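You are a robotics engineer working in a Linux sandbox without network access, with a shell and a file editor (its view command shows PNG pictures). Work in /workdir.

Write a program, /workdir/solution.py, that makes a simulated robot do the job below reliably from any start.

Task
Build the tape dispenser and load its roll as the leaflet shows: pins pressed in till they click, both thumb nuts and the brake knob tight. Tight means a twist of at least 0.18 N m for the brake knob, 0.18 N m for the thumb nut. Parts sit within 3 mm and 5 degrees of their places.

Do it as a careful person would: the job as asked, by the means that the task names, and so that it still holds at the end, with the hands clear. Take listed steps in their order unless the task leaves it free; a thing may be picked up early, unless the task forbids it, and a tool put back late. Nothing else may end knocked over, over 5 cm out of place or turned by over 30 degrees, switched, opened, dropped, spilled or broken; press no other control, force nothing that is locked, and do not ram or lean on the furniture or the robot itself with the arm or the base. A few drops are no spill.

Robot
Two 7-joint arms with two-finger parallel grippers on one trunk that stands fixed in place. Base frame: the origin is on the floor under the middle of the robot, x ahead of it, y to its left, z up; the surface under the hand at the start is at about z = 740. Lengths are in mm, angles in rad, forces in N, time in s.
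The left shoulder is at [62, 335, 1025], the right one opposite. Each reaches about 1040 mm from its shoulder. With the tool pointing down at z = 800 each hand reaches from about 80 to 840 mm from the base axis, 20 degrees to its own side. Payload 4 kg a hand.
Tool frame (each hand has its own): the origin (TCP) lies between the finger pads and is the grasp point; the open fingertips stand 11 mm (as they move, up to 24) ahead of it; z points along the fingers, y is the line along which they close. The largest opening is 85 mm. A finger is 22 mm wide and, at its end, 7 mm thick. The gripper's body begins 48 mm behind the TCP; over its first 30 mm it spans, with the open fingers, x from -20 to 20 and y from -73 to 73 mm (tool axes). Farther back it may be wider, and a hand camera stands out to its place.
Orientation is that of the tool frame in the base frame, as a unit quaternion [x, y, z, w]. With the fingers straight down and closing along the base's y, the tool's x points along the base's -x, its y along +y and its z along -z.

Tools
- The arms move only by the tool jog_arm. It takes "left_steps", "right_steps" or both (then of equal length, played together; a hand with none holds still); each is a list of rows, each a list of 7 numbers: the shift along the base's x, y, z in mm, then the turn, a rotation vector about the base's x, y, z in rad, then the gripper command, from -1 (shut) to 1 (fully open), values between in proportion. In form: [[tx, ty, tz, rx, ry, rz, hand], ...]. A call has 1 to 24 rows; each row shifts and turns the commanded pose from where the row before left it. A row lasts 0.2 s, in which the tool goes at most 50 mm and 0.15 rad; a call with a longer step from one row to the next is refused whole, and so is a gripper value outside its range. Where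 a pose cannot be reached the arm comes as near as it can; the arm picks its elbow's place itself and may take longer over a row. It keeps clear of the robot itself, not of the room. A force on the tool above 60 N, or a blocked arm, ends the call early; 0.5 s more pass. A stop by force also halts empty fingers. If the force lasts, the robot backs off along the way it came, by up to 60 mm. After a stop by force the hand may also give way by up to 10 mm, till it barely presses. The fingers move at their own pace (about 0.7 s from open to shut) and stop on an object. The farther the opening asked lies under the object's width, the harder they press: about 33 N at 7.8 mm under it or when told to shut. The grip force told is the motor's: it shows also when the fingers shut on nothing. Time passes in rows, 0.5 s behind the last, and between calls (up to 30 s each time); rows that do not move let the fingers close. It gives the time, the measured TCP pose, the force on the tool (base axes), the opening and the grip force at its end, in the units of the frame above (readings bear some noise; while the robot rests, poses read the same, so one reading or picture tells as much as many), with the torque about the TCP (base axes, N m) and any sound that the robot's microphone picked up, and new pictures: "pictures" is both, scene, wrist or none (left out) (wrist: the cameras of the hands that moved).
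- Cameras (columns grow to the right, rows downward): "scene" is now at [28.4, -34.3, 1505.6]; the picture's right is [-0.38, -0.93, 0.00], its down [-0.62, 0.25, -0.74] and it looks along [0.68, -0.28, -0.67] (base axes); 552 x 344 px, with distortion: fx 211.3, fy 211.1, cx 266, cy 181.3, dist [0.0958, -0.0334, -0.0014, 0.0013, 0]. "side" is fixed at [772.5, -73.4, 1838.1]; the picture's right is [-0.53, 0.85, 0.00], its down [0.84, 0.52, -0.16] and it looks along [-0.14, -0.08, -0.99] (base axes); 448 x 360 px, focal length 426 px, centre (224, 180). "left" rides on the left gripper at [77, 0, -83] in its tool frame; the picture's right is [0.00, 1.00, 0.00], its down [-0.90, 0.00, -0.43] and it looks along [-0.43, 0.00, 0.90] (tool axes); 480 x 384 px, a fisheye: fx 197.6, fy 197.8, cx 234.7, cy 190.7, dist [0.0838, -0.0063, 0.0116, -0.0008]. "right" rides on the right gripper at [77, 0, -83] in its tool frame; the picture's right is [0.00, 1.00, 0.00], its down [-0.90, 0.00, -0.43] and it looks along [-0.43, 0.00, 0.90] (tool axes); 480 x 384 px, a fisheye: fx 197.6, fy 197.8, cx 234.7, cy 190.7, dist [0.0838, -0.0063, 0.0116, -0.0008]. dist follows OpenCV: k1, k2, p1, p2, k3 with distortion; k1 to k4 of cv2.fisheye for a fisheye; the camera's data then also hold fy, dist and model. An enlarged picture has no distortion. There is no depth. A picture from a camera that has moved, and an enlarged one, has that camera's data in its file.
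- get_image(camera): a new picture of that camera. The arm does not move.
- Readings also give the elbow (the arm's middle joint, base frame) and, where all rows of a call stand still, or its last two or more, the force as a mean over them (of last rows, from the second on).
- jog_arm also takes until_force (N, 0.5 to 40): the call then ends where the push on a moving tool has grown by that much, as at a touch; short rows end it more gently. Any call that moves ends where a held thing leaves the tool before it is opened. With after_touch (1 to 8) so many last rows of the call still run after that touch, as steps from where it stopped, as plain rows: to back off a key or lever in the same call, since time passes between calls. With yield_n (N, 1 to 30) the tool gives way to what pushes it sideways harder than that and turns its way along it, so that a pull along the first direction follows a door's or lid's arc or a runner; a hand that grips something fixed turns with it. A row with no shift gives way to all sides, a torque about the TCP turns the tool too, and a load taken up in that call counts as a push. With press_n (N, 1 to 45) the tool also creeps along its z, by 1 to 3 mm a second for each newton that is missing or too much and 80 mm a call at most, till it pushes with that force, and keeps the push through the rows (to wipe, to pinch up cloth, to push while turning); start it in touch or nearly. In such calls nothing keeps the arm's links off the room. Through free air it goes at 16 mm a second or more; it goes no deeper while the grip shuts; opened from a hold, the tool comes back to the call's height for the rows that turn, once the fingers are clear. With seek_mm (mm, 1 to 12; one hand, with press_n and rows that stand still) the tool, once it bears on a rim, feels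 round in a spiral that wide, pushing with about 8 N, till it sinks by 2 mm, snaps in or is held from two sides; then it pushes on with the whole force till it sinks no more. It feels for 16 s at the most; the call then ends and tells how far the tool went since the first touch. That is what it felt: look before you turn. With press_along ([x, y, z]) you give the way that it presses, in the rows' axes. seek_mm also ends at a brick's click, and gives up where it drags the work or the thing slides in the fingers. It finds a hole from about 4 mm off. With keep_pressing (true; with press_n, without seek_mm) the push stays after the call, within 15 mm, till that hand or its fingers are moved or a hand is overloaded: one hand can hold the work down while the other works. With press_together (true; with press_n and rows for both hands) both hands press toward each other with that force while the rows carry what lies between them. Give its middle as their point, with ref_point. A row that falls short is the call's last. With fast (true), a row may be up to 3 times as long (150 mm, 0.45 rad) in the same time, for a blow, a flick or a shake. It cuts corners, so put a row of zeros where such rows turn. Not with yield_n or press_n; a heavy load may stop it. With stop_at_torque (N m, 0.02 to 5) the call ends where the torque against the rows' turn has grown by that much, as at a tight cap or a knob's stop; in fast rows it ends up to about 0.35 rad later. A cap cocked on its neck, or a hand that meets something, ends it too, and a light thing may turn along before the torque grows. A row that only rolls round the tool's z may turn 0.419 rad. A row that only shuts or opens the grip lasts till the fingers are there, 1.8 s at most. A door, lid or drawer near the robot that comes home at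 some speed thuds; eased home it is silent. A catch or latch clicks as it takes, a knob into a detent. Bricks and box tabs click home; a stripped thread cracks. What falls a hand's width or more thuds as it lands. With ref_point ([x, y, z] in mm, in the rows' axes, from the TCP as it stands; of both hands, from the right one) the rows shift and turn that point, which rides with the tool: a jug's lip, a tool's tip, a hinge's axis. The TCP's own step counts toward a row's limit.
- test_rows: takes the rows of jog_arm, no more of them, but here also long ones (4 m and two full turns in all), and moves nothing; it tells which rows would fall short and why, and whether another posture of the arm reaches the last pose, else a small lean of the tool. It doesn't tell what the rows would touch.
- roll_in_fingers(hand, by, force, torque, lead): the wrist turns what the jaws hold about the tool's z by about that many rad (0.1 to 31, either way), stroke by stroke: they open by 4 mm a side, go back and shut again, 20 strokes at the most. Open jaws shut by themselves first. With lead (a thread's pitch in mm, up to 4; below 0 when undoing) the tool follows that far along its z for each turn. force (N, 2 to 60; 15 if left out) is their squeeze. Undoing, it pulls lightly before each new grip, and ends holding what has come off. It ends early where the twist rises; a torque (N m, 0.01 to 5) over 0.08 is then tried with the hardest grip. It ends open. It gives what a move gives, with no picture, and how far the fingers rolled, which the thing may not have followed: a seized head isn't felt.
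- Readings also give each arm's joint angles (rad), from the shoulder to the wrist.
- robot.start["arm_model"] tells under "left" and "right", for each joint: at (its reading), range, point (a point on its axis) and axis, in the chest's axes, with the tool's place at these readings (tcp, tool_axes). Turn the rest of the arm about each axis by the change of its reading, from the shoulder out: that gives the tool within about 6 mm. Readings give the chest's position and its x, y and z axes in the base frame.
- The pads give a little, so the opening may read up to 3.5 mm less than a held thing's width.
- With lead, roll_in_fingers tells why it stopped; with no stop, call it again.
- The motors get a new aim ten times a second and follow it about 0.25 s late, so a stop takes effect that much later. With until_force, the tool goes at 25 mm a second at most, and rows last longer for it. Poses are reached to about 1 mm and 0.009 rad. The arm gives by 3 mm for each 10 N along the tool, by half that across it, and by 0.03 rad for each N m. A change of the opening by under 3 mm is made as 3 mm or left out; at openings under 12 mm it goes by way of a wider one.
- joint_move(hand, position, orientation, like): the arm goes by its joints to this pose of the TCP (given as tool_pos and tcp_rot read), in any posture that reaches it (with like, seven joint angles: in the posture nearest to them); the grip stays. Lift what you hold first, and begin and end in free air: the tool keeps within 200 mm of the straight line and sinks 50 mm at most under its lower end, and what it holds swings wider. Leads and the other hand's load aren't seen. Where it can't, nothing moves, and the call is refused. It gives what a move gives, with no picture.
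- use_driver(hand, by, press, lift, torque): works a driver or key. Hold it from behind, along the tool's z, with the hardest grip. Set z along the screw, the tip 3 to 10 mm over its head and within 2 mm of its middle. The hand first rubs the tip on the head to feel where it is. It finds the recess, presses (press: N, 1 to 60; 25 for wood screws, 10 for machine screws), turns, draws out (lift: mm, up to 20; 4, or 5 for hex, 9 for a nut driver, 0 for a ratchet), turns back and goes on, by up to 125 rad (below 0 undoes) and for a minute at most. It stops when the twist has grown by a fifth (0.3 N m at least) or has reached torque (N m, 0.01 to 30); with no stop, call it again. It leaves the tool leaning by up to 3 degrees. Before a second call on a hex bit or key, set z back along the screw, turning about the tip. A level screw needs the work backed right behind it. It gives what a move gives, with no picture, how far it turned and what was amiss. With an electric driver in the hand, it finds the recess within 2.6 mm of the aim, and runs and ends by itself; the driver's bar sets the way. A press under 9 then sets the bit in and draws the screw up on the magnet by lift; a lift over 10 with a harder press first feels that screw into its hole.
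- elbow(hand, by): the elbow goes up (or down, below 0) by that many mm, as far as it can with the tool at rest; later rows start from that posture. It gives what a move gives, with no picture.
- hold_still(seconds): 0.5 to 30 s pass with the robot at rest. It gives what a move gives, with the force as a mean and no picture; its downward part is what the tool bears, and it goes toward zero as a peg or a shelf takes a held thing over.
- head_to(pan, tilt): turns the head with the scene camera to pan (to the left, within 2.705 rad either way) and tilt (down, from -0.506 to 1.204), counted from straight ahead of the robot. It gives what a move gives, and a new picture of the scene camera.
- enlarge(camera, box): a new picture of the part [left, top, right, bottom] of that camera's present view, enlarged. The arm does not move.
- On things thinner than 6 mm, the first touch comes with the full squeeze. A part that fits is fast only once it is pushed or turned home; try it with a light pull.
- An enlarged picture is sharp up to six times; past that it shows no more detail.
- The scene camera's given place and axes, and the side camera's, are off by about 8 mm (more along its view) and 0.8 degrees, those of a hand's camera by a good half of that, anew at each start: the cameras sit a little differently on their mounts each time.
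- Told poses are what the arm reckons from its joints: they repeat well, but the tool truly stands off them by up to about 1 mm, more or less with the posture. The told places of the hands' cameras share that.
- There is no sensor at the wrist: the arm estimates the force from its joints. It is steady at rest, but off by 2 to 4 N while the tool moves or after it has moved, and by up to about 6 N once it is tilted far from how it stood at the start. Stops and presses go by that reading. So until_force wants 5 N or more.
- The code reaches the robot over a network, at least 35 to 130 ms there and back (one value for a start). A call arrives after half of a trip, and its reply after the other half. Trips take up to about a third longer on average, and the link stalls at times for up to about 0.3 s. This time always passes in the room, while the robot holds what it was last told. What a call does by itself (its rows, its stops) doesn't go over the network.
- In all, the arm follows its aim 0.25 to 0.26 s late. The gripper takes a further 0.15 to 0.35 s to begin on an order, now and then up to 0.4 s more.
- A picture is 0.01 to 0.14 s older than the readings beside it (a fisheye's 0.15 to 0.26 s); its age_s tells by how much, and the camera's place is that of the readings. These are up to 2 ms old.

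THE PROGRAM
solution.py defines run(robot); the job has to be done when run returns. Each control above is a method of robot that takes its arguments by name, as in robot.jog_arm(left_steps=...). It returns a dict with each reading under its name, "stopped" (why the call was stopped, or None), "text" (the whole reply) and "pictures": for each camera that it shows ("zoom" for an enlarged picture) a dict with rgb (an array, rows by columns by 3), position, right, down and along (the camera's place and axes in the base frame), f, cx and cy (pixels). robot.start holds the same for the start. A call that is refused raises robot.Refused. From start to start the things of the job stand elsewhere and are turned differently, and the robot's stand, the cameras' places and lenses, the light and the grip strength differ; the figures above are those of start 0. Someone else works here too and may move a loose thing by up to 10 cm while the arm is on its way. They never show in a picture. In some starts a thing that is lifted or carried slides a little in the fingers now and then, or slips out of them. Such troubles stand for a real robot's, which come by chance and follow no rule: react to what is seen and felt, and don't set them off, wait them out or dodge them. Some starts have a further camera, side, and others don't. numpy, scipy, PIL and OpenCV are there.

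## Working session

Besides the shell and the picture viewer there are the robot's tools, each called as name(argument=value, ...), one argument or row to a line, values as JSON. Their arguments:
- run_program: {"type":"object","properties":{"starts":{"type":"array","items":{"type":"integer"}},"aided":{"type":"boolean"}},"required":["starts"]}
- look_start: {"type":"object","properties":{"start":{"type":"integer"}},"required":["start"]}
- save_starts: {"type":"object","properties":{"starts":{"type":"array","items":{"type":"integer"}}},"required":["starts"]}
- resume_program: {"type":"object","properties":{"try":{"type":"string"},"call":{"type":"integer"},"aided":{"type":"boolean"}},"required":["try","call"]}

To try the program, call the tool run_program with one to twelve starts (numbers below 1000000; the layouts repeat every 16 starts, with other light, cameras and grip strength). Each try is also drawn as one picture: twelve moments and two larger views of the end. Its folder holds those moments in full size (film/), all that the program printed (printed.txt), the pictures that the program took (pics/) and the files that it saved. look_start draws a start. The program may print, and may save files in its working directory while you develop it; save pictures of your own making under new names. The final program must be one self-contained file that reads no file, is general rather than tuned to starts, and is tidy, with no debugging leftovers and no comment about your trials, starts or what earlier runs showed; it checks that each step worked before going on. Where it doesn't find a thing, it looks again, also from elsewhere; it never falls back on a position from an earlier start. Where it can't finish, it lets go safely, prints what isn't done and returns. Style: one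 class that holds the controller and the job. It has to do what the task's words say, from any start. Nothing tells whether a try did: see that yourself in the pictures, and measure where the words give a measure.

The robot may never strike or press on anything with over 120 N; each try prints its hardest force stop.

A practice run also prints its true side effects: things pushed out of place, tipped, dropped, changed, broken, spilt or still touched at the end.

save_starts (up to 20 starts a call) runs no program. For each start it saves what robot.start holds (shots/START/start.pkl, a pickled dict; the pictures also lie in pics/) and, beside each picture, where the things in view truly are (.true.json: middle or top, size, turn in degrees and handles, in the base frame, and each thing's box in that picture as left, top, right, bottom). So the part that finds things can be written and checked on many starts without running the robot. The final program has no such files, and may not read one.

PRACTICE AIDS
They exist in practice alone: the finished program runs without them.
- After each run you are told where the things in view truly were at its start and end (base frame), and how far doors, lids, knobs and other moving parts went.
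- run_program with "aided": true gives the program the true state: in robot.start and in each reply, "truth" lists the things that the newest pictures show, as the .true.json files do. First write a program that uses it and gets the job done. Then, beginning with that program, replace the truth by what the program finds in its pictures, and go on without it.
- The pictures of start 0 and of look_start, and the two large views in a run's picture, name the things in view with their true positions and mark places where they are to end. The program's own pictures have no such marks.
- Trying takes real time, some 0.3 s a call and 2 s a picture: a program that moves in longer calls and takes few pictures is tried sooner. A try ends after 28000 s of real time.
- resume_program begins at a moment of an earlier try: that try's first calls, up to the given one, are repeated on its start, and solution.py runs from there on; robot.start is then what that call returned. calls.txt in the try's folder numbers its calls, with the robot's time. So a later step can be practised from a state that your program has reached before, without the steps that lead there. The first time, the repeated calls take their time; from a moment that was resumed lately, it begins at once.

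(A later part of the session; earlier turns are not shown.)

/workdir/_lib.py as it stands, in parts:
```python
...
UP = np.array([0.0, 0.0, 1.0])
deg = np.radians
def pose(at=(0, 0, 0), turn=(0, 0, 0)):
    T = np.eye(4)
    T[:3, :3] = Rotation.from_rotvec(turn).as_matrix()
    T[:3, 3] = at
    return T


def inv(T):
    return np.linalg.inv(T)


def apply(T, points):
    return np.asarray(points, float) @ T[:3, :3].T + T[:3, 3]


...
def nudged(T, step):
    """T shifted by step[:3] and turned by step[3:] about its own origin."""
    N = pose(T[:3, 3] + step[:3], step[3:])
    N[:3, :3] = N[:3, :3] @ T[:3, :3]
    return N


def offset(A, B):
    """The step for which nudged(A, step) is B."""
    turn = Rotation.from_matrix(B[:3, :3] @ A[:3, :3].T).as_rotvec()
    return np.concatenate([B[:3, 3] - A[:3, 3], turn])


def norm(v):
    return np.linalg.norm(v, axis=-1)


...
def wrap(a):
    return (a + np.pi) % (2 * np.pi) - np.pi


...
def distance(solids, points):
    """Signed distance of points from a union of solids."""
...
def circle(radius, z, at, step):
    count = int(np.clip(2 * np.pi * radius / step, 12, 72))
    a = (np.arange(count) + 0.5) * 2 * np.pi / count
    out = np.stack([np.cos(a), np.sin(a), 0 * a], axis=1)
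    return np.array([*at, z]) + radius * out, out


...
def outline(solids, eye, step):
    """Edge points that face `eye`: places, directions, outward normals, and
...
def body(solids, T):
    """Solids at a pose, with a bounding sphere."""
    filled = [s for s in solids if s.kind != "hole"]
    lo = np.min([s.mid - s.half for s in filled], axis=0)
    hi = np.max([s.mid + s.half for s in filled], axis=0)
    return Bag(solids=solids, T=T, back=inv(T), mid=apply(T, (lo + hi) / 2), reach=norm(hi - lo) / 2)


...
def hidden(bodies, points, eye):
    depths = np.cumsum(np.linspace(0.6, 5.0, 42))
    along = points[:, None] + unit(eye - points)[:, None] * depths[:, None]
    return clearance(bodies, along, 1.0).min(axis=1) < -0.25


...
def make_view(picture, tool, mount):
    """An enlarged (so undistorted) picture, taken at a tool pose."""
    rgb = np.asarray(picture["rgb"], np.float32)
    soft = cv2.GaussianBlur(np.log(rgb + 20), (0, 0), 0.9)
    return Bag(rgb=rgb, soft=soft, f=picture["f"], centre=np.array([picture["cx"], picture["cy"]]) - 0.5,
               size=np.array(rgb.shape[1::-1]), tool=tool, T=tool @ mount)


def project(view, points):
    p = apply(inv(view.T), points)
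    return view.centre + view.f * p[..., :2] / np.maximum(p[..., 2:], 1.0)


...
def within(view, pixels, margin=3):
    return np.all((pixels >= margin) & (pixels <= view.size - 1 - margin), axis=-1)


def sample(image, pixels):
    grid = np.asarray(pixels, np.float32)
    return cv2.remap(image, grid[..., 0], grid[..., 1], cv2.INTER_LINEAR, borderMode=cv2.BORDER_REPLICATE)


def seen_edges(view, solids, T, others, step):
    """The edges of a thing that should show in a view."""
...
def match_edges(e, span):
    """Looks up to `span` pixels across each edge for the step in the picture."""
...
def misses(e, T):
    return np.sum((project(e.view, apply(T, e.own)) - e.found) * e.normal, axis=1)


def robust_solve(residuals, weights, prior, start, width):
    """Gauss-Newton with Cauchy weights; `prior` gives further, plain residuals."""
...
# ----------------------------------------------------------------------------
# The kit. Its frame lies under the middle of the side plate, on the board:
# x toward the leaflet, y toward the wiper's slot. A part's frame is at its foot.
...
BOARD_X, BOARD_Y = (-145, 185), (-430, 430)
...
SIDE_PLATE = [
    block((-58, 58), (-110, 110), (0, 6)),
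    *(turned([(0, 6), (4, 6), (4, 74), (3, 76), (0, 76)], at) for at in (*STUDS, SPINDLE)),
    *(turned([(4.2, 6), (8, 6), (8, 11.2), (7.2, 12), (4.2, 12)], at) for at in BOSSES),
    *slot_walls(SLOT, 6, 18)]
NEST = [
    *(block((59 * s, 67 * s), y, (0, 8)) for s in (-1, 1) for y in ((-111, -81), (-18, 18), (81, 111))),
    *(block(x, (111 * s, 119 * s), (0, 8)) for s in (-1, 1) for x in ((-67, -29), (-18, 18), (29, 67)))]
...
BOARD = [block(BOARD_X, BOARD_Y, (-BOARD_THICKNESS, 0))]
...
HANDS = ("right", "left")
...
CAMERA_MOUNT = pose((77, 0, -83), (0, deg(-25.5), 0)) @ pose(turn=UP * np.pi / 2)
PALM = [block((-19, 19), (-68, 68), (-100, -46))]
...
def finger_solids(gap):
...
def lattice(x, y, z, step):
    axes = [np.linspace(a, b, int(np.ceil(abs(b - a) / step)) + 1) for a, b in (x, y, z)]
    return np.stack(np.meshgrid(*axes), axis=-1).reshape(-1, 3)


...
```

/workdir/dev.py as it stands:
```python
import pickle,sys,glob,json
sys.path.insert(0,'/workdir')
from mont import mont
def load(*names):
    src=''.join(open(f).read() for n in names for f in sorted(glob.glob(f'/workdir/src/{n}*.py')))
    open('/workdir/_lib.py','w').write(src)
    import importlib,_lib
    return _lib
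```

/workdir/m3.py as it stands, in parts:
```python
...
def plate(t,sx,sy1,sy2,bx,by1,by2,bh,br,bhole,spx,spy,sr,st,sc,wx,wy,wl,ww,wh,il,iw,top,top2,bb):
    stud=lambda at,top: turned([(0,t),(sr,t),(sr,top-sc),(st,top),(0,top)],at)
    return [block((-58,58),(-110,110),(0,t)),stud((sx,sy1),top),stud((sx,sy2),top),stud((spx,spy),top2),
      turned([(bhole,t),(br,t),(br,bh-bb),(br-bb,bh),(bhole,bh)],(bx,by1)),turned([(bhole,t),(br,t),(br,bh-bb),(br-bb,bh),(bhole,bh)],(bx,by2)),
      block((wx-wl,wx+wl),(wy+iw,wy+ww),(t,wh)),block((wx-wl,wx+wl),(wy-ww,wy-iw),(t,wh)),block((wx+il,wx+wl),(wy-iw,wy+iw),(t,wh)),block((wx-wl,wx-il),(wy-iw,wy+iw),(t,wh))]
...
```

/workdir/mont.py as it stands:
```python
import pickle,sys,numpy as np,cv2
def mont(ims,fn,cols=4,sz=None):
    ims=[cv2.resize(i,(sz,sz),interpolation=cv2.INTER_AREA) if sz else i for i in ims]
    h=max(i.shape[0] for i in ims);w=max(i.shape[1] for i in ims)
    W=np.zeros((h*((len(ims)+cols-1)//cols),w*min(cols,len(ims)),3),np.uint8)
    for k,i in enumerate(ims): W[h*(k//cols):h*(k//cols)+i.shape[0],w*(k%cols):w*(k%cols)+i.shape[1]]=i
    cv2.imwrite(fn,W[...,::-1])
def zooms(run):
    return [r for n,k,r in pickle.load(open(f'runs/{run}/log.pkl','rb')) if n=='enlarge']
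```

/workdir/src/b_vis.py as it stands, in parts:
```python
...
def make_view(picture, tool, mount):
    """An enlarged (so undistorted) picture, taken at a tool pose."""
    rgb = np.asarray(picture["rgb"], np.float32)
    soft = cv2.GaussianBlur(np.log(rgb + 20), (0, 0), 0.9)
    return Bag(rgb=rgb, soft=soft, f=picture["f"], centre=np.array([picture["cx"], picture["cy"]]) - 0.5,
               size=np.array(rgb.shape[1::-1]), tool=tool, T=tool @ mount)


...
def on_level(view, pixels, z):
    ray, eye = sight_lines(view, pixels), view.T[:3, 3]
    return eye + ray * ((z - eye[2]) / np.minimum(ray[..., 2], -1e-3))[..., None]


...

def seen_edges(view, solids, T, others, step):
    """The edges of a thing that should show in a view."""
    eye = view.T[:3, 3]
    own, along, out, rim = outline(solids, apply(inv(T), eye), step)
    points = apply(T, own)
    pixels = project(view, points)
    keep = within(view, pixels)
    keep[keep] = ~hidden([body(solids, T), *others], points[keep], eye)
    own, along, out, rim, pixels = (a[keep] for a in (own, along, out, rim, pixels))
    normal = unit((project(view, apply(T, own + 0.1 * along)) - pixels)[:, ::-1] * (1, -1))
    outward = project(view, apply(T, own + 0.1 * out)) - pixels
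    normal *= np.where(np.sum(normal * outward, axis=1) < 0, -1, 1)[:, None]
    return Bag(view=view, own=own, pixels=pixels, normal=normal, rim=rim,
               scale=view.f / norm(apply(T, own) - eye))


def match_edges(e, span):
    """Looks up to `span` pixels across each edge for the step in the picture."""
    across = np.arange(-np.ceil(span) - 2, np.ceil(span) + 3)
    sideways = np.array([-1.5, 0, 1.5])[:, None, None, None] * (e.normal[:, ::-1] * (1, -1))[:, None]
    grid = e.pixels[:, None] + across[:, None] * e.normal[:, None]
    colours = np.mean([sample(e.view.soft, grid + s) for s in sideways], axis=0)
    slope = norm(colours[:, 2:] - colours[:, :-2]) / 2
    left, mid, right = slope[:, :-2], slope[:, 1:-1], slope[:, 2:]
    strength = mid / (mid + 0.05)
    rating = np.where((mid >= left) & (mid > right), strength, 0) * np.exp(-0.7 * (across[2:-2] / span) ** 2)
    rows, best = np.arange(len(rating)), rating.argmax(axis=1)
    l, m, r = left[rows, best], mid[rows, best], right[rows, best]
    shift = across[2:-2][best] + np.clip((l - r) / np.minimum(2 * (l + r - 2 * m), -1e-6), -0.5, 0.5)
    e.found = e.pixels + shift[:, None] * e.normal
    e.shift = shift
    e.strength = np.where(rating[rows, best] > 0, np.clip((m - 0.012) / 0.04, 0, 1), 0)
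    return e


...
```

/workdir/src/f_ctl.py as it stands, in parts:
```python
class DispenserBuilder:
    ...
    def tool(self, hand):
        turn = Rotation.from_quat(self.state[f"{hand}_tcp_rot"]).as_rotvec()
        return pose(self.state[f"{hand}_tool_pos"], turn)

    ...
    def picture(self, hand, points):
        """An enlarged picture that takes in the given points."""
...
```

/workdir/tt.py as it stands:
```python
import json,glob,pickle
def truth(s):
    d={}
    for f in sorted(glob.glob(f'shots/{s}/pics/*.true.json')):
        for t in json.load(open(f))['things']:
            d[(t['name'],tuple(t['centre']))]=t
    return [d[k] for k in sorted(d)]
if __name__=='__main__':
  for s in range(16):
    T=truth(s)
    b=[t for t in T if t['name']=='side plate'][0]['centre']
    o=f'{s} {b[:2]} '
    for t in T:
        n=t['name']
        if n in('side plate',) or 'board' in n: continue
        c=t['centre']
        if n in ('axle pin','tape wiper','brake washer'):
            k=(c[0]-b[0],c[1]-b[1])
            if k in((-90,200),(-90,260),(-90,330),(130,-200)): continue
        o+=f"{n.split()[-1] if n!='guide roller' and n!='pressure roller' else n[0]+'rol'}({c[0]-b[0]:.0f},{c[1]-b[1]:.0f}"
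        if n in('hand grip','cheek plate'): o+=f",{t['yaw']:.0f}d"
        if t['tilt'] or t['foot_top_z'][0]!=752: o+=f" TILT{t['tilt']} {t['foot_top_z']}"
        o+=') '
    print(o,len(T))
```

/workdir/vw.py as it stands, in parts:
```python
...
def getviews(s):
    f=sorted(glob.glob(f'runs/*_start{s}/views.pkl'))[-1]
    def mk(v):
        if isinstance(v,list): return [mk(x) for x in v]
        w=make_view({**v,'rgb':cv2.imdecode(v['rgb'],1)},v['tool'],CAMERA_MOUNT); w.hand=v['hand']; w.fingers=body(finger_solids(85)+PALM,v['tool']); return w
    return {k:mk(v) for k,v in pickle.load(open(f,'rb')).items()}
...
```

```bash
cd /workdir && cat > src/e_find.py <<'E'
def fit(views, solids, T, others, slack, spans, pivot=None, step=2.0):
    """Moves solids until their edges lie on those in the views. `slack` is how far
    they may be from T, along and about the axes of `pivot`; `spans` are the
    ever shorter distances (mm) over which edges are looked for."""
    pivot = pose(body(solids, T).mid) if pivot is None else pivot
    rest = inv(pivot) @ T
    x = np.zeros(6)

    def placed(x):
        return pivot @ pose(x[:3], x[3:]) @ rest

    for span in spans:
        edges = [seen_edges(v, solids, placed(x), [v.fingers, *others], step) for v in views]
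        edges = [match_edges(e, max(span * np.median(e.scale), 1.5)) for e in edges if len(e.own)]
        if not edges:
            break
        width = max(0.5, 0.3 * span * np.median(edges[0].scale))
        x = robust_solve(lambda x: np.concatenate([misses(e, placed(x)) for e in edges]),
                         0.3 * np.concatenate([e.strength for e in edges]), lambda x: x / slack, x, width)
    return placed(x)


def calibrate(views, plate):
    """The camera's true place on the hand and the side plate's pose, from views of the plate."""
    slack = np.concatenate([[6, 6, 6, 0.012, 0.012, 0.012], [10, 10, 4, 1e-4, 1e-4, 0.08],
                            np.tile([0.3, 0.3, 0.3, 0.001, 0.001, 0.001], len(views))])
    x = np.zeros(len(slack))

    def placed(x):
        for view, sway in zip(views, x[12:].reshape(-1, 6)):
            view.T = nudged(view.tool, sway) @ nudged(CAMERA_MOUNT, x[:6])
        return nudged(plate, x[6:12])

    def residuals(x):
        T = placed(x)
        return np.concatenate([misses(e, T) for e in edges])

    for span in (8, 5, 3, 2, 1, 0.5):
        T = placed(x)
        edges = [seen_edges(v, SIDE_PLATE, T, [body(NEST, T), v.fingers], 2.0) for v in views]
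        edges = [match_edges(e, max(span * np.median(e.scale), 1.5)) for e in edges if len(e.own)]
        x = robust_solve(residuals, 0.3 * np.concatenate([e.strength for e in edges]),
                         lambda x: x / slack, x, max(0.5, span))
    return nudged(CAMERA_MOUNT, x[:6]), placed(x)


def edge_share(views, solids, T, others, step=2.0):
    """The share of a thing's edges that show just where they should."""
    hits = []
    for view in views:
        e = seen_edges(view, solids, T, [view.fingers, *others], step)
        if len(e.own):
            tolerance = max(0.5 * np.median(e.scale), 1.0)
            match_edges(e, 2 * tolerance)
            hits.append(e.strength * np.exp(-0.5 * (e.shift / tolerance) ** 2))
    return np.concatenate(hits).mean() if hits else 0.0
E
cat > c1.py <<'E'
from dev import *
load('a','b','c','d','e')
from _lib import *
import time
from tt import truth
np.set_printoptions(precision=2,suppress=True,linewidth=150)
def getviews(s):
    f=sorted(glob.glob(f'runs/*_start{s}/views.pkl'))[-1]
    def mk(v):
        if isinstance(v,list): return [mk(x) for x in v]
        w=make_view({**v,'rgb':cv2.imdecode(v['rgb'],1)},v['tool'],CAMERA_MOUNT); w.hand=v['hand']; w.fingers=body(finger_solids(85)+PALM,v['tool']); return w
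    return {k:mk(v) for k,v in pickle.load(open(f,'rb')).items()}
SS=[0,1,2,3,4,6,7,8,9,10,11,12,13,14]
def overlay(v,items,s=1,step=2,crop=None):
    im=cv2.resize(v.rgb.astype(np.uint8),None,fx=s,fy=s,interpolation=cv2.INTER_CUBIC)
    for sol,T,*oth in items:
        e=seen_edges(v,sol,T,oth[0] if oth else [],step)
        for p,rim in zip(e.pixels,e.rim):
            cv2.circle(im,tuple(np.round(((p+.5)*s-.5)*16).astype(int)),10,(0,255,0) if rim else (0,160,255),-1,cv2.LINE_AA,4)
    return im
if __name__=='__main__':
  out={}
  for s in SS:
    V=getviews(s); c=[t for t in truth(s) if t['name']=='side plate'][0]['centre']
    for h in HANDS:
        t=time.time(); m,P=calibrate(V['cal',h],pose((c[0]+3,c[1]-3,752)))
        out[s,h]=m,P
        cols=[]
        for v in V['cal',h]+sum(V['tiles',h],[]):
            px=project(v,apply(P,lattice(BOARD_X,BOARD_Y,(0,0),15))); px=px[within(v,px)]
            cols.append(np.median(sample(v.rgb,px[None])[0],axis=0))
        print(s,h[0],offset(CAMERA_MOUNT,m)*[1,1,1,1e3,1e3,1e3],offset(pose((c[0],c[1],752)),P)[[0,1,2,5]]*[1,1,1,57],round(edge_share(V['cal',h],SIDE_PLATE,P,[body(NEST,P)]),2),round(time.time()-t,1),np.median(cols,0).round(),np.array(cols)[:,1].round())
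  pickle.dump(out,open('cals.pkl','wb'))
E
python c1.py
```

```text
0 r [ -1.12  -1.06   5.91  -5.25   5.63 -13.59] [0.53 0.12 0.68 0.11] 0.79 2.2 [134. 121.  88.] [121. 110. 127. 127. 118. 128. 115. 120. 130.]
0 l [ 0.42  1.63  5.05  3.37  0.53 12.79] [-0.81 -0.44  0.05 -0.08] 0.73 2.1 [129. 116.  86.] [113. 128. 116. 114. 109. 116. 126. 115. 123.]
1 r [-1.37  1.89 -0.57  2.45 -3.75 -1.41] [0.62 0.41 0.32 0.01] 0.74 2.4 [107. 102.  83.] [104. 102. 102.  95.  95. 101. 105. 104.  97.]
1 l [ 0.17  0.65 -2.63 -1.05  3.23  6.35] [-0.43  0.5   0.17  0.12] 0.64 2.1 [112. 104.  86.] [ 98. 117. 111. 102. 109. 103. 112.  98. 104.]
2 r [-1.55 -0.36  1.78  4.75 13.41  4.34] [-0.16 -0.   -0.11  0.1 ] 0.81 2.3 [132. 117. 106.] [115. 125. 115. 117. 110. 133. 116. 146. 141.]
2 l [-0.21  0.62  0.97 -1.58 -5.83 12.2 ] [-0.86 -0.66 -0.5  -0.25] 0.82 2.2 [140. 127. 110.] [127. 126. 143. 131. 130. 131. 125. 127. 121.]
3 r [ 4.58 -3.13 -5.53 -9.43 -3.41 -8.84] [-0.65  0.4  -0.37  0.22] 0.79 2.2 [155. 150. 127.] [147. 150. 151. 154. 138. 161. 158. 142. 148.]
3 l [ 2.53 -1.52  0.67 -2.98 -2.48  9.03] [-0.45 -0.05 -1.11  0.09] 0.82 2.4 [154. 148. 122.] [134. 156. 144. 148. 155. 151. 155. 130. 139.]
4 r [ 0.37 -2.78 -1.87  7.92 -5.79  0.48] [-0.23 -0.13 -0.44  0.09] 0.78 2.3 [172. 177. 160.] [164. 169. 183. 180. 170. 179. 185. 166. 177.]
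4 l [-0.07  3.95  5.19 11.11  0.94  5.72] [ 0.7  -2.33 -4.69 -0.3 ] 0.43 2.2 [175. 171. 155.] [169. 198. 178. 180. 165. 171. 188. 153. 161.]
6 r [-1.27 -1.61  3.44 -4.08  3.45 10.44] [ 0.15 -0.27  0.91  0.02] 0.8 2.2 [106.  99.  81.] [ 99.  97. 102.  99.  94.  95.  91. 104. 101.]
6 l [ 0.33  1.18 -0.94 10.62 -8.04  3.39] [-0.62 -0.23 -1.52 -0.13] 0.73 2.2 [112. 102.  85.] [ 98. 102. 106. 105. 112.  95. 107. 101.  94.]
7 r [ 0.87 -4.11  2.86  2.86  3.97 -8.83] [ 1.08 -0.45 -4.62  0.23] 0.72 2.3 [125. 118. 106.] [116. 121. 138. 126. 113. 122. 113. 113. 118.]
7 l [ 2.61 -1.82  7.28 -9.31 -8.08 12.49] [ 0.66 -1.92 -3.77 -0.19] 0.41 2.2 [107. 102.  85.] [ 96. 117. 108. 107. 109. 100. 102. 101.  91.]
8 r [ -1.     1.42  -0.48  -0.58   5.95 -22.66] [ 0.33 -1.01  0.98  1.26] 0.51 2.2 [98. 88. 64.] [ 76.  88.  91.  83.  87.  96.  86. 100.  92.]
8 l [-0.12 -2.43  2.88 -1.6   2.67 -7.34] [-0.28 -0.13  0.08 -0.14] 0.81 2.2 [91. 83. 62.] [89. 89. 81. 87. 83. 88. 79. 79. 78.]
9 r [-1.65  1.44  2.32  0.71 -7.02 11.19] [ 1.67 -1.49  0.36 -0.23] 0.59 2.3 [129. 118. 110.] [118. 130. 127. 123. 110. 116. 138. 112. 117.]
9 l [-4.86 -2.5   9.3  -0.29  0.38  5.16] [-0.14  0.02 -0.25  0.01] 0.81 2.2 [171. 167. 145.] [147. 185. 173. 177. 160. 167. 174. 145. 147.]
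10 r [-1.91  3.76  2.35  5.36  8.12 -7.71] [ 1.32 -0.63 -0.87  0.5 ] 0.48 2.4 [143. 141. 122.] [130. 141. 157. 137. 135. 144. 130. 149. 144.]
10 l [-0.81  0.77 -5.44  7.39  3.33  3.33] [ 0.18  0.18 -0.67 -0.02] 0.8 2.1 [138. 131. 108.] [135. 142. 131. 131. 131. 121. 119. 112. 117.]
11 r [-4.25  0.37  7.92 -6.29 12.64 -4.26] [ 0.13 -4.17 -3.22 -0.26] 0.38 2.2 [126. 118.  98.] [110. 119. 121. 115. 113. 125. 118. 113. 118.]
11 l [-3.84 -3.52  3.06  2.83  6.52 -2.35] [ 0.99  0.9  -0.38  0.17] 0.83 2.2 [119. 114.  98.] [109. 119. 123. 121. 114. 111. 119. 109. 102.]
12 r [-0.5  -3.9   4.45 -6.99  4.76 -3.37] [-0.51  0.47  0.13  0.14] 0.79 2.2 [133. 131. 114.] [129. 139. 127. 131. 110. 131. 124. 149. 135.]
12 l [-3.68 -1.77  5.22  7.84 -0.84 -6.98] [-0.07 -0.05 -1.05 -0.04] 0.79 2.1 [119. 117. 105.] [105. 140. 122. 123. 122. 117. 115. 110. 112.]
13 r [-0.78 -2.64  0.83 -0.88 -3.15 -8.58] [ 0.3  -0.34  0.54  0.05] 0.74 2.1 [168. 152. 129.] [156. 163. 152. 148. 134. 163. 159. 139. 152.]
13 l [ 2.49  0.97  6.07  1.87 -0.65  3.75] [-0.61 -1.54 -3.52  0.01] 0.6 2.2 [150. 129. 101.] [123. 129. 125. 135. 135. 127. 138. 115. 136.]
14 r [-0.02 -4.56  4.43  3.36  1.98 -6.39] [ 0.75 -0.42 -2.85  0.14] 0.74 2.1 [140. 137. 100.] [128. 137. 137. 134. 133. 148. 124. 138. 157.]
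14 l [ 0.11  1.95  0.02 -4.19 -0.97 -2.72] [-0.61 -0.23 -1.02 -0.06] 0.74 2.1 [141. 131. 101.] [127. 138. 123. 134. 139. 130. 131. 129. 137.]
```

```bash
cd /workdir && cat > c2.py <<'E'
from c1 import *
cals=pickle.load(open('cals.pkl','rb'))
RING={'brake washer':(11,4),'roll hub':(24,29),'new tape roll':(46,48),'brake collar':(8,12),'pressure roller':(9,44),'guide roller':(7.5,44),'hand grip':(6,52),'cheek plate':(30,5),'brake knob':(10,18),'thumb nut':(8,15),'tape wiper':(1,40),'side plate':(25,6)}
R={k:[] for k in list(RING)+['table','board','core']}
def feat(c,b):
    l=np.log(c+8)-np.log(b+8); return np.stack([l[...,0]-l[...,1],l[...,1]-l[...,2],l.max(-1)],-1)
for s in SS:
    V=getviews(s)
    for h in HANDS:
        m,P=cals[s,h]
        for v in sum(V['tiles',h],[]):
            v.T=v.tool@m
            px=project(v,apply(P,lattice(BOARD_X,BOARD_Y,(0,0),15))); px=px[within(v,px)]
            c=sample(v.rgb,px[None])[0]; b=np.median(c,axis=0)
            px=project(v,apply(P,lattice((-190,-160),BOARD_Y,(-12,-12),15))); px=px[within(v,px)]
            if len(px): R['table'].append(np.median(feat(sample(v.rgb,px[None])[0],b),0))
            R['board']+=list(np.percentile(feat(c,b),[20,80],axis=0))
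            for t in truth(s):
                if t['name'] in RING and not t['tilt']:
                    r,z=RING[t['name']]
                    px=project(v,circle(r,t['foot_top_z'][0]+z,t['centre'][:2],2)[0])
                    if within(v,px).all(): R[t['name']].append(np.median(feat(sample(v.rgb,px[None])[0],b),0))
for k,a in R.items():
    if a: a=np.array(a); print(f'{k:16}',len(a),*[np.percentile(a[:,i],[0,5,50,95,100]) for i in range(3)])
ims=[getviews(s)['first'].rgb.astype(np.uint8) for s in SS]
mont(ims,'pics/a.png',5,360)
E
rm -f pics/a.png; python c2.py
```

```text
brake washer     56 [-0.01  0.02  0.05  0.07  0.08] [-0.03 -0.01  0.01  0.03  0.03] [0.35 0.37 0.43 0.51 0.52]
roll hub         39 [0.24 0.25 0.44 0.52 0.55] [0.22 0.26 0.72 1.58 1.72] [0.3  0.35 0.46 0.55 0.63]
new tape roll    20 [-0.68 -0.67 -0.37 -0.21 -0.14] [0.1  0.14 0.27 0.43 0.45] [-0.04 -0.03  0.11  0.26  0.28]
brake collar     41 [-0.05  0.01  0.24  0.31  0.33] [-0.07 -0.03  0.83  1.05  1.07] [-0.41 -0.16  0.21  0.63  0.7 ]
pressure roller  45 [-0.04 -0.02  0.03  0.06  0.07] [-0.12 -0.1  -0.06 -0.04 -0.02] [-0.92 -0.9  -0.77 -0.09 -0.  ]
guide roller     41 [-0.04 -0.03  0.04  0.07  0.08] [-0.06 -0.05 -0.01  0.03  0.03] [0.08 0.15 0.44 0.56 0.6 ]
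hand grip        12 [-0.03 -0.02 -0.    0.02  0.03] [-0.09 -0.09 -0.07 -0.06 -0.06] [-0.54 -0.52 -0.44 -0.37 -0.36]
cheek plate      36 [0.29 0.41 0.49 0.53 0.53] [0.22 0.47 1.01 1.24 1.39] [0.3  0.31 0.4  0.46 0.49]
brake knob       40 [-0.03  0.84  1.02  1.15  1.18] [-0.02 -0.01  0.04  0.09  0.12] [0.06 0.13 0.25 0.3  0.32]
thumb nut        59 [-0.03  0.    0.04  0.08  0.13] [-0.07 -0.06 -0.04 -0.01  0.12] [-1.   -0.91 -0.73 -0.41  0.1 ]
tape wiper       40 [-0.52 -0.51 -0.42 -0.13 -0.1 ] [-0.63 -0.59 -0.52 -0.28 -0.18] [-0.28 -0.19  0.01  0.28  0.32]
side plate       56 [0.28 0.34 0.44 0.49 0.51] [0.36 0.45 0.77 1.39 1.44] [0.28 0.3  0.42 0.53 0.54]
table            112 [0.01 0.05 0.09 0.11 0.12] [0.02 0.04 0.09 0.12 0.13] [0.17 0.24 0.32 0.42 0.44]
board            224 [-0.11 -0.06 -0.01  0.37  0.44] [-0.08 -0.05 -0.01  0.4   0.81] [-0.19 -0.09  0.01  0.25  0.34]
```

View /workdir/pics/a.png

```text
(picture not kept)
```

```bash
cd /workdir && python - <<'E'
import re
s=open('src/b_vis.py').read()
s=s.replace('''def match_edges(e, span):
    """Looks up to `span` pixels across each edge for the step in the picture."""
''','''def match_edges(e, span, image=None):
    """Looks up to `span` pixels across each edge for the step in the picture."""
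    image = e.view.soft if image is None else image
''').replace("sample(e.view.soft, grid + s)","sample(image, grid + s)")
s=s.replace('''    return Bag(view=view, own=own, pixels=pixels, normal=normal, rim=rim,
               scale=view.f / norm(apply(T, own) - eye))
''','''    scale = view.f / norm(body(solids, T).mid - eye)
    farthest = (project(view, points) @ normal.T).max(axis=0)
    outer = rim & (np.sum(pixels * normal, axis=1) > farthest - 0.7 * scale)
    return Bag(view=view, own=own, pixels=pixels, normal=normal, rim=rim, outer=outer, scale=scale)
''')
s=s.replace('''def seen_edges(view, solids, T, others, step):
    """The edges of a thing that should show in a view."""''','''def ramp(x, low, high):
    return np.clip((x - low) / (high - low), 0, 1)


def likeness(view, colour):
    """How well each pixel has a colour, judged against the kit board's grey."""
    if colour not in view.maps:
        level = np.log(cv2.GaussianBlur(view.rgb, (0, 0), 0.8) + 8)
        red, green, blue = np.moveaxis(level - np.log(view.board + 8), -1, 0)
        warm, yellow = red - green, green - blue
        grey = 1 - ramp(np.maximum(np.abs(warm - 0.03), np.abs(yellow)), 0.13, 0.22)
        lighter = blue - view.on_table * np.log((view.table[2] + 8) / (view.board[2] + 8))
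        view.maps[colour] = {
            "orange": lambda: ramp(warm, 0.13, 0.25) * ramp(yellow, 0.12, 0.25),
            "brass": lambda: ramp(yellow, 0.18, 0.4) * ramp(warm, -0.15, -0.05) * ramp(-warm, -0.6, -0.45),
            "red": lambda: ramp(warm - np.abs(yellow), 0.2, 0.45),
            "green": lambda: ramp(-warm, 0.08, 0.18) * ramp(yellow, -0.03, 0.08),
            "blue": lambda: ramp(-yellow, 0.13, 0.28) * ramp(-warm, 0.04, 0.13),
            "black": lambda: ramp(-red, 0.2, 0.42) * grey,
            "white": lambda: ramp(lighter, 0.06, 0.24) * grey,
            "steel": lambda: ramp(np.abs(lighter), 0.1, 0.3) * grey,
        }[colour]().astype(np.float32)
    return view.maps[colour]


def seen_edges(view, solids, T, others, step):
    """The edges of a thing that should show in a view; `outer` marks its outline."""''')
s=s.replace("tool=tool, T=tool @ mount)","tool=tool, T=tool @ mount, maps={})")
open('src/b_vis.py','w').write(s)
E
cat > src/e_find.py <<'E'
# ----------------------------------------------------------------------------
# Finding things in pictures
# ----------------------------------------------------------------------------


def read_ground(view, kit, bodies, usual=None):
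    """Notes the colours of board and table in a view, and where the table shows."""
    cols, rows = np.meshgrid(*(np.arange(n) for n in view.size))
    floor = on_level(view, np.stack([cols, rows], axis=-1), kit[2, 3])
    outside = distance(BOARD, apply(inv(kit), floor))
    view.on_table = outside > 1
    rgb, floor, outside = (a[4::9, 4::9] for a in (view.rgb, floor, outside))
    plain = np.ptp(np.log(rgb + 8), axis=-1) < 0.75
    plain[plain] = ~hidden([view.fingers, *bodies], floor[plain] + UP, view.T[:3, 3])
    board, table = rgb[plain & (outside < 1)], rgb[plain & (outside > 20) & (outside < 110)]
    view.board = np.median(board, axis=0) if len(board) > 60 or usual is None else usual
    view.table = np.median(table, axis=0) if len(table) > 60 else view.board * (1.4, 1.27, 1.17)


def plate_guesses(view, level):
    """Poses of the orange patches in a view that have the side plate's size."""
    mask = cv2.morphologyEx((likeness(view, "orange") > 0.5).astype(np.uint8), cv2.MORPH_OPEN, np.ones((5, 5)))
    rated = []
    for contour in cv2.findContours(mask, cv2.RETR_EXTERNAL, cv2.CHAIN_APPROX_NONE)[0]:
        flat = on_level(view, contour[:, 0], level + 6)[:, :2].astype(np.float32)
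        middle, (a, b), turn = cv2.minAreaRect(flat)
        misfit = abs(min(a, b) - 116) + abs(max(a, b) - 220)
        if misfit < 70:
            yaw = wrap(2 * deg(turn + 90 * (a > b))) / 2
            rated.append((misfit, pose((*middle, level), UP * yaw)))
    return [T for _, T in sorted(rated, key=lambda r: r[0])]


def fit(views, solids, T, others, slack, spans, pivot=None, step=2.0):
    """Moves solids until their edges lie on those in the views. `slack` is how far
    they may be from T, along and about the axes of `pivot`; `spans` are the
    ever shorter distances (mm) over which edges are looked for."""
    pivot = pose(body(solids, T).mid) if pivot is None else pivot
    rest = inv(pivot) @ T
    x = np.zeros(6)

    def placed(x):
        return pivot @ pose(x[:3], x[3:]) @ rest

    def residuals(x):
        now = placed(x)
        return np.concatenate([misses(e, now) for e in edges])

    for span in spans:
        edges = [seen_edges(v, solids, placed(x), [v.fingers, *others], step) for v in views]
        edges = [match_edges(e, max(span * e.scale, 1.5)) for e in edges if len(e.own)]
        if edges:
            weights = np.concatenate([e.strength * np.where(e.rim, 0.3, 0.15) for e in edges])
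            x = robust_solve(residuals, weights, lambda x: x / slack, x, max(0.5, 0.3 * span * edges[0].scale))
    return placed(x)


def calibrate(views, plate):
    """The camera's true place on the hand and the side plate's pose, from views of
    the plate: first by its orange outline alone, then by all its edges."""
    slack = np.concatenate([[6, 6, 6, 0.012, 0.012, 0.012], [20, 20, 3, 1e-4, 1e-4, 0.1],
                            np.tile([0.3, 0.3, 0.3, 0.001, 0.001, 0.001], len(views))])
    x = np.zeros(len(slack))

    def placed(x):
        for view, sway in zip(views, x[12:].reshape(-1, 6)):
            view.T = nudged(view.tool, sway) @ nudged(CAMERA_MOUNT, x[:6])
        return nudged(plate, x[6:12])

    def residuals(x):
        T = placed(x)
        return np.concatenate([misses(e, T) for e in edges])

    for span, rough in ((25, True), (12, True), (5, True), (3, True), (3, False), (2, False), (1.5, False),
                        (1, False), (0.5, False)):
        T = placed(x)
        solids = SIDE_PLATE[:1] if rough else SIDE_PLATE
        edges = [seen_edges(v, solids, T, [body(NEST, T), v.fingers], 2.0) for v in views]
        edges = [match_edges(e, max(span * e.scale, 1.5), np.dstack([likeness(e.view, "orange")] * 2) if rough else None)
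                 for e in edges if len(e.own)]
        weights = np.concatenate([e.strength * (e.outer if rough else 1) for e in edges])
        x = robust_solve(residuals, 0.3 * weights, lambda x: x / slack, x, max(0.5, span))
    return nudged(CAMERA_MOUNT, x[:6]), placed(x)


def edge_share(views, solids, T, others, step=2.0):
    """The share of a thing's edges that show just where they should."""
    hits = []
    for view in views:
        e = seen_edges(view, solids, T, [view.fingers, *others], step)
        if len(e.own):
            tolerance = max(0.5 * e.scale, 1.0)
            match_edges(e, 2 * tolerance)
            hits.append(e.strength * np.exp(-0.5 * (e.shift / tolerance) ** 2))
    return np.concatenate(hits).mean() if hits else 0.0
E
python - <<'E'
s=open('/workdir/c1.py').read()
s=s[:s.index("if __name__")]+'''if __name__=='__main__':
  out={}
  for s in SS:
    V=getviews(s); c=[t for t in truth(s) if t['name']=='side plate'][0]['centre']
    read_ground(V['first'],pose((600,0,752)),[])
    G=plate_guesses(V['first'],752)
    print(s,[offset(pose((c[0],c[1],752)),g)[[0,1,5]] for g in G],end=' ')
    for h in HANDS:
        for v in V['cal',h]: read_ground(v,G[0],[body(SIDE_PLATE+NEST,G[0])])
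        t=time.time(); m,P=calibrate(V['cal',h],G[0])
        out[s,h]=m,P
        print(h[0],offset(pose((c[0],c[1],752)),P)[[0,1,2,5]]*[1,1,1,57],round(edge_share(V['cal',h],SIDE_PLATE,P,[body(NEST,P)]),2),end=' ')
    print(round(time.time()-t,1))
  pickle.dump(out,open('cals.pkl','wb'))
'''
open('/workdir/c1.py','w').write(s)
E
python c1.py
```

```text
0 [array([-1.06, -1.24, -0.01]), array([-411.88,  498.77,    0.21])] r [0.54 0.13 0.65 0.11] 0.79 l [-0.81 -0.44  0.04 -0.08] 0.73 2.0
1 [array([ 3.94,  0.74, -0.  ])] r [0.6  0.43 0.32 0.03] 0.74 l [-0.82  0.81 -0.64 -0.3 ] 0.78 2.2
2 [array([-4.28, -1.23,  0.01]), array([331.45,  97.88,   0.  ])] r [-0.17 -0.   -0.11  0.11] 0.81 l [-0.87 -0.66 -0.49 -0.25] 0.83 2.1
3 [array([-2.73,  1.68, -0.  ])] r [-0.66  0.4  -0.36  0.24] 0.79 l [-0.45 -0.05 -1.12  0.09] 0.82 2.1
4 [array([ 1.84, -6.73, -0.01])] r [-0.23 -0.13 -0.43  0.1 ] 0.78 l [-0.12  0.51 -0.35 -0.05] 0.81 2.3
6 [array([-1.49,  2.06,  0.01]), array([335.98, 104.47,  -0.01])] r [ 0.14 -0.26  0.89  0.02] 0.8 l [-0.63 -0.22 -1.48 -0.13] 0.73 2.4
7 [array([-3.31, -6.29, -0.  ])] r [-0.29  0.53 -0.31  0.22] 0.81 l [-1.05  0.59 -0.73 -0.17] 0.8 2.2
8 [array([-1.55,  2.3 , -0.  ])] r [0.16 0.09 0.57 0.11] 0.73 l [-0.28 -0.12  0.07 -0.15] 0.81 2.2
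9 [array([6.81, 0.66, 0.01])] r [0.8  0.45 0.22 0.16] 0.81 l [-0.14  0.02 -0.27  0.01] 0.81 2.3
10 [array([0.97, 4.02, 0.  ])] r [-0.37  0.4   0.62  0.15] 0.72 l [ 0.18  0.18 -0.66 -0.01] 0.79 2.1
11 [array([-2.17,  4.77, -0.  ])] r [ 0.12  0.06 -0.78  0.11] 0.75 l [ 0.99  0.91 -0.38  0.17] 0.83 2.2
12 [array([-2.07,  0.68, -0.  ])] r [-0.51  0.48  0.11  0.15] 0.79 l [-0.07 -0.05 -1.02 -0.05] 0.79 2.3
13 [array([ 1.66, -2.92, -0.01])] r [ 0.29 -0.33  0.53  0.05] 0.74 l [-0.37 -0.58 -0.55 -0.11] 0.76 2.3
14 [array([-1.72, -6.58,  0.  ])] r [-0.06  0.05 -0.38  0.1 ] 0.81 l [-0.61 -0.22 -1.   -0.06] 0.74 2.3
```

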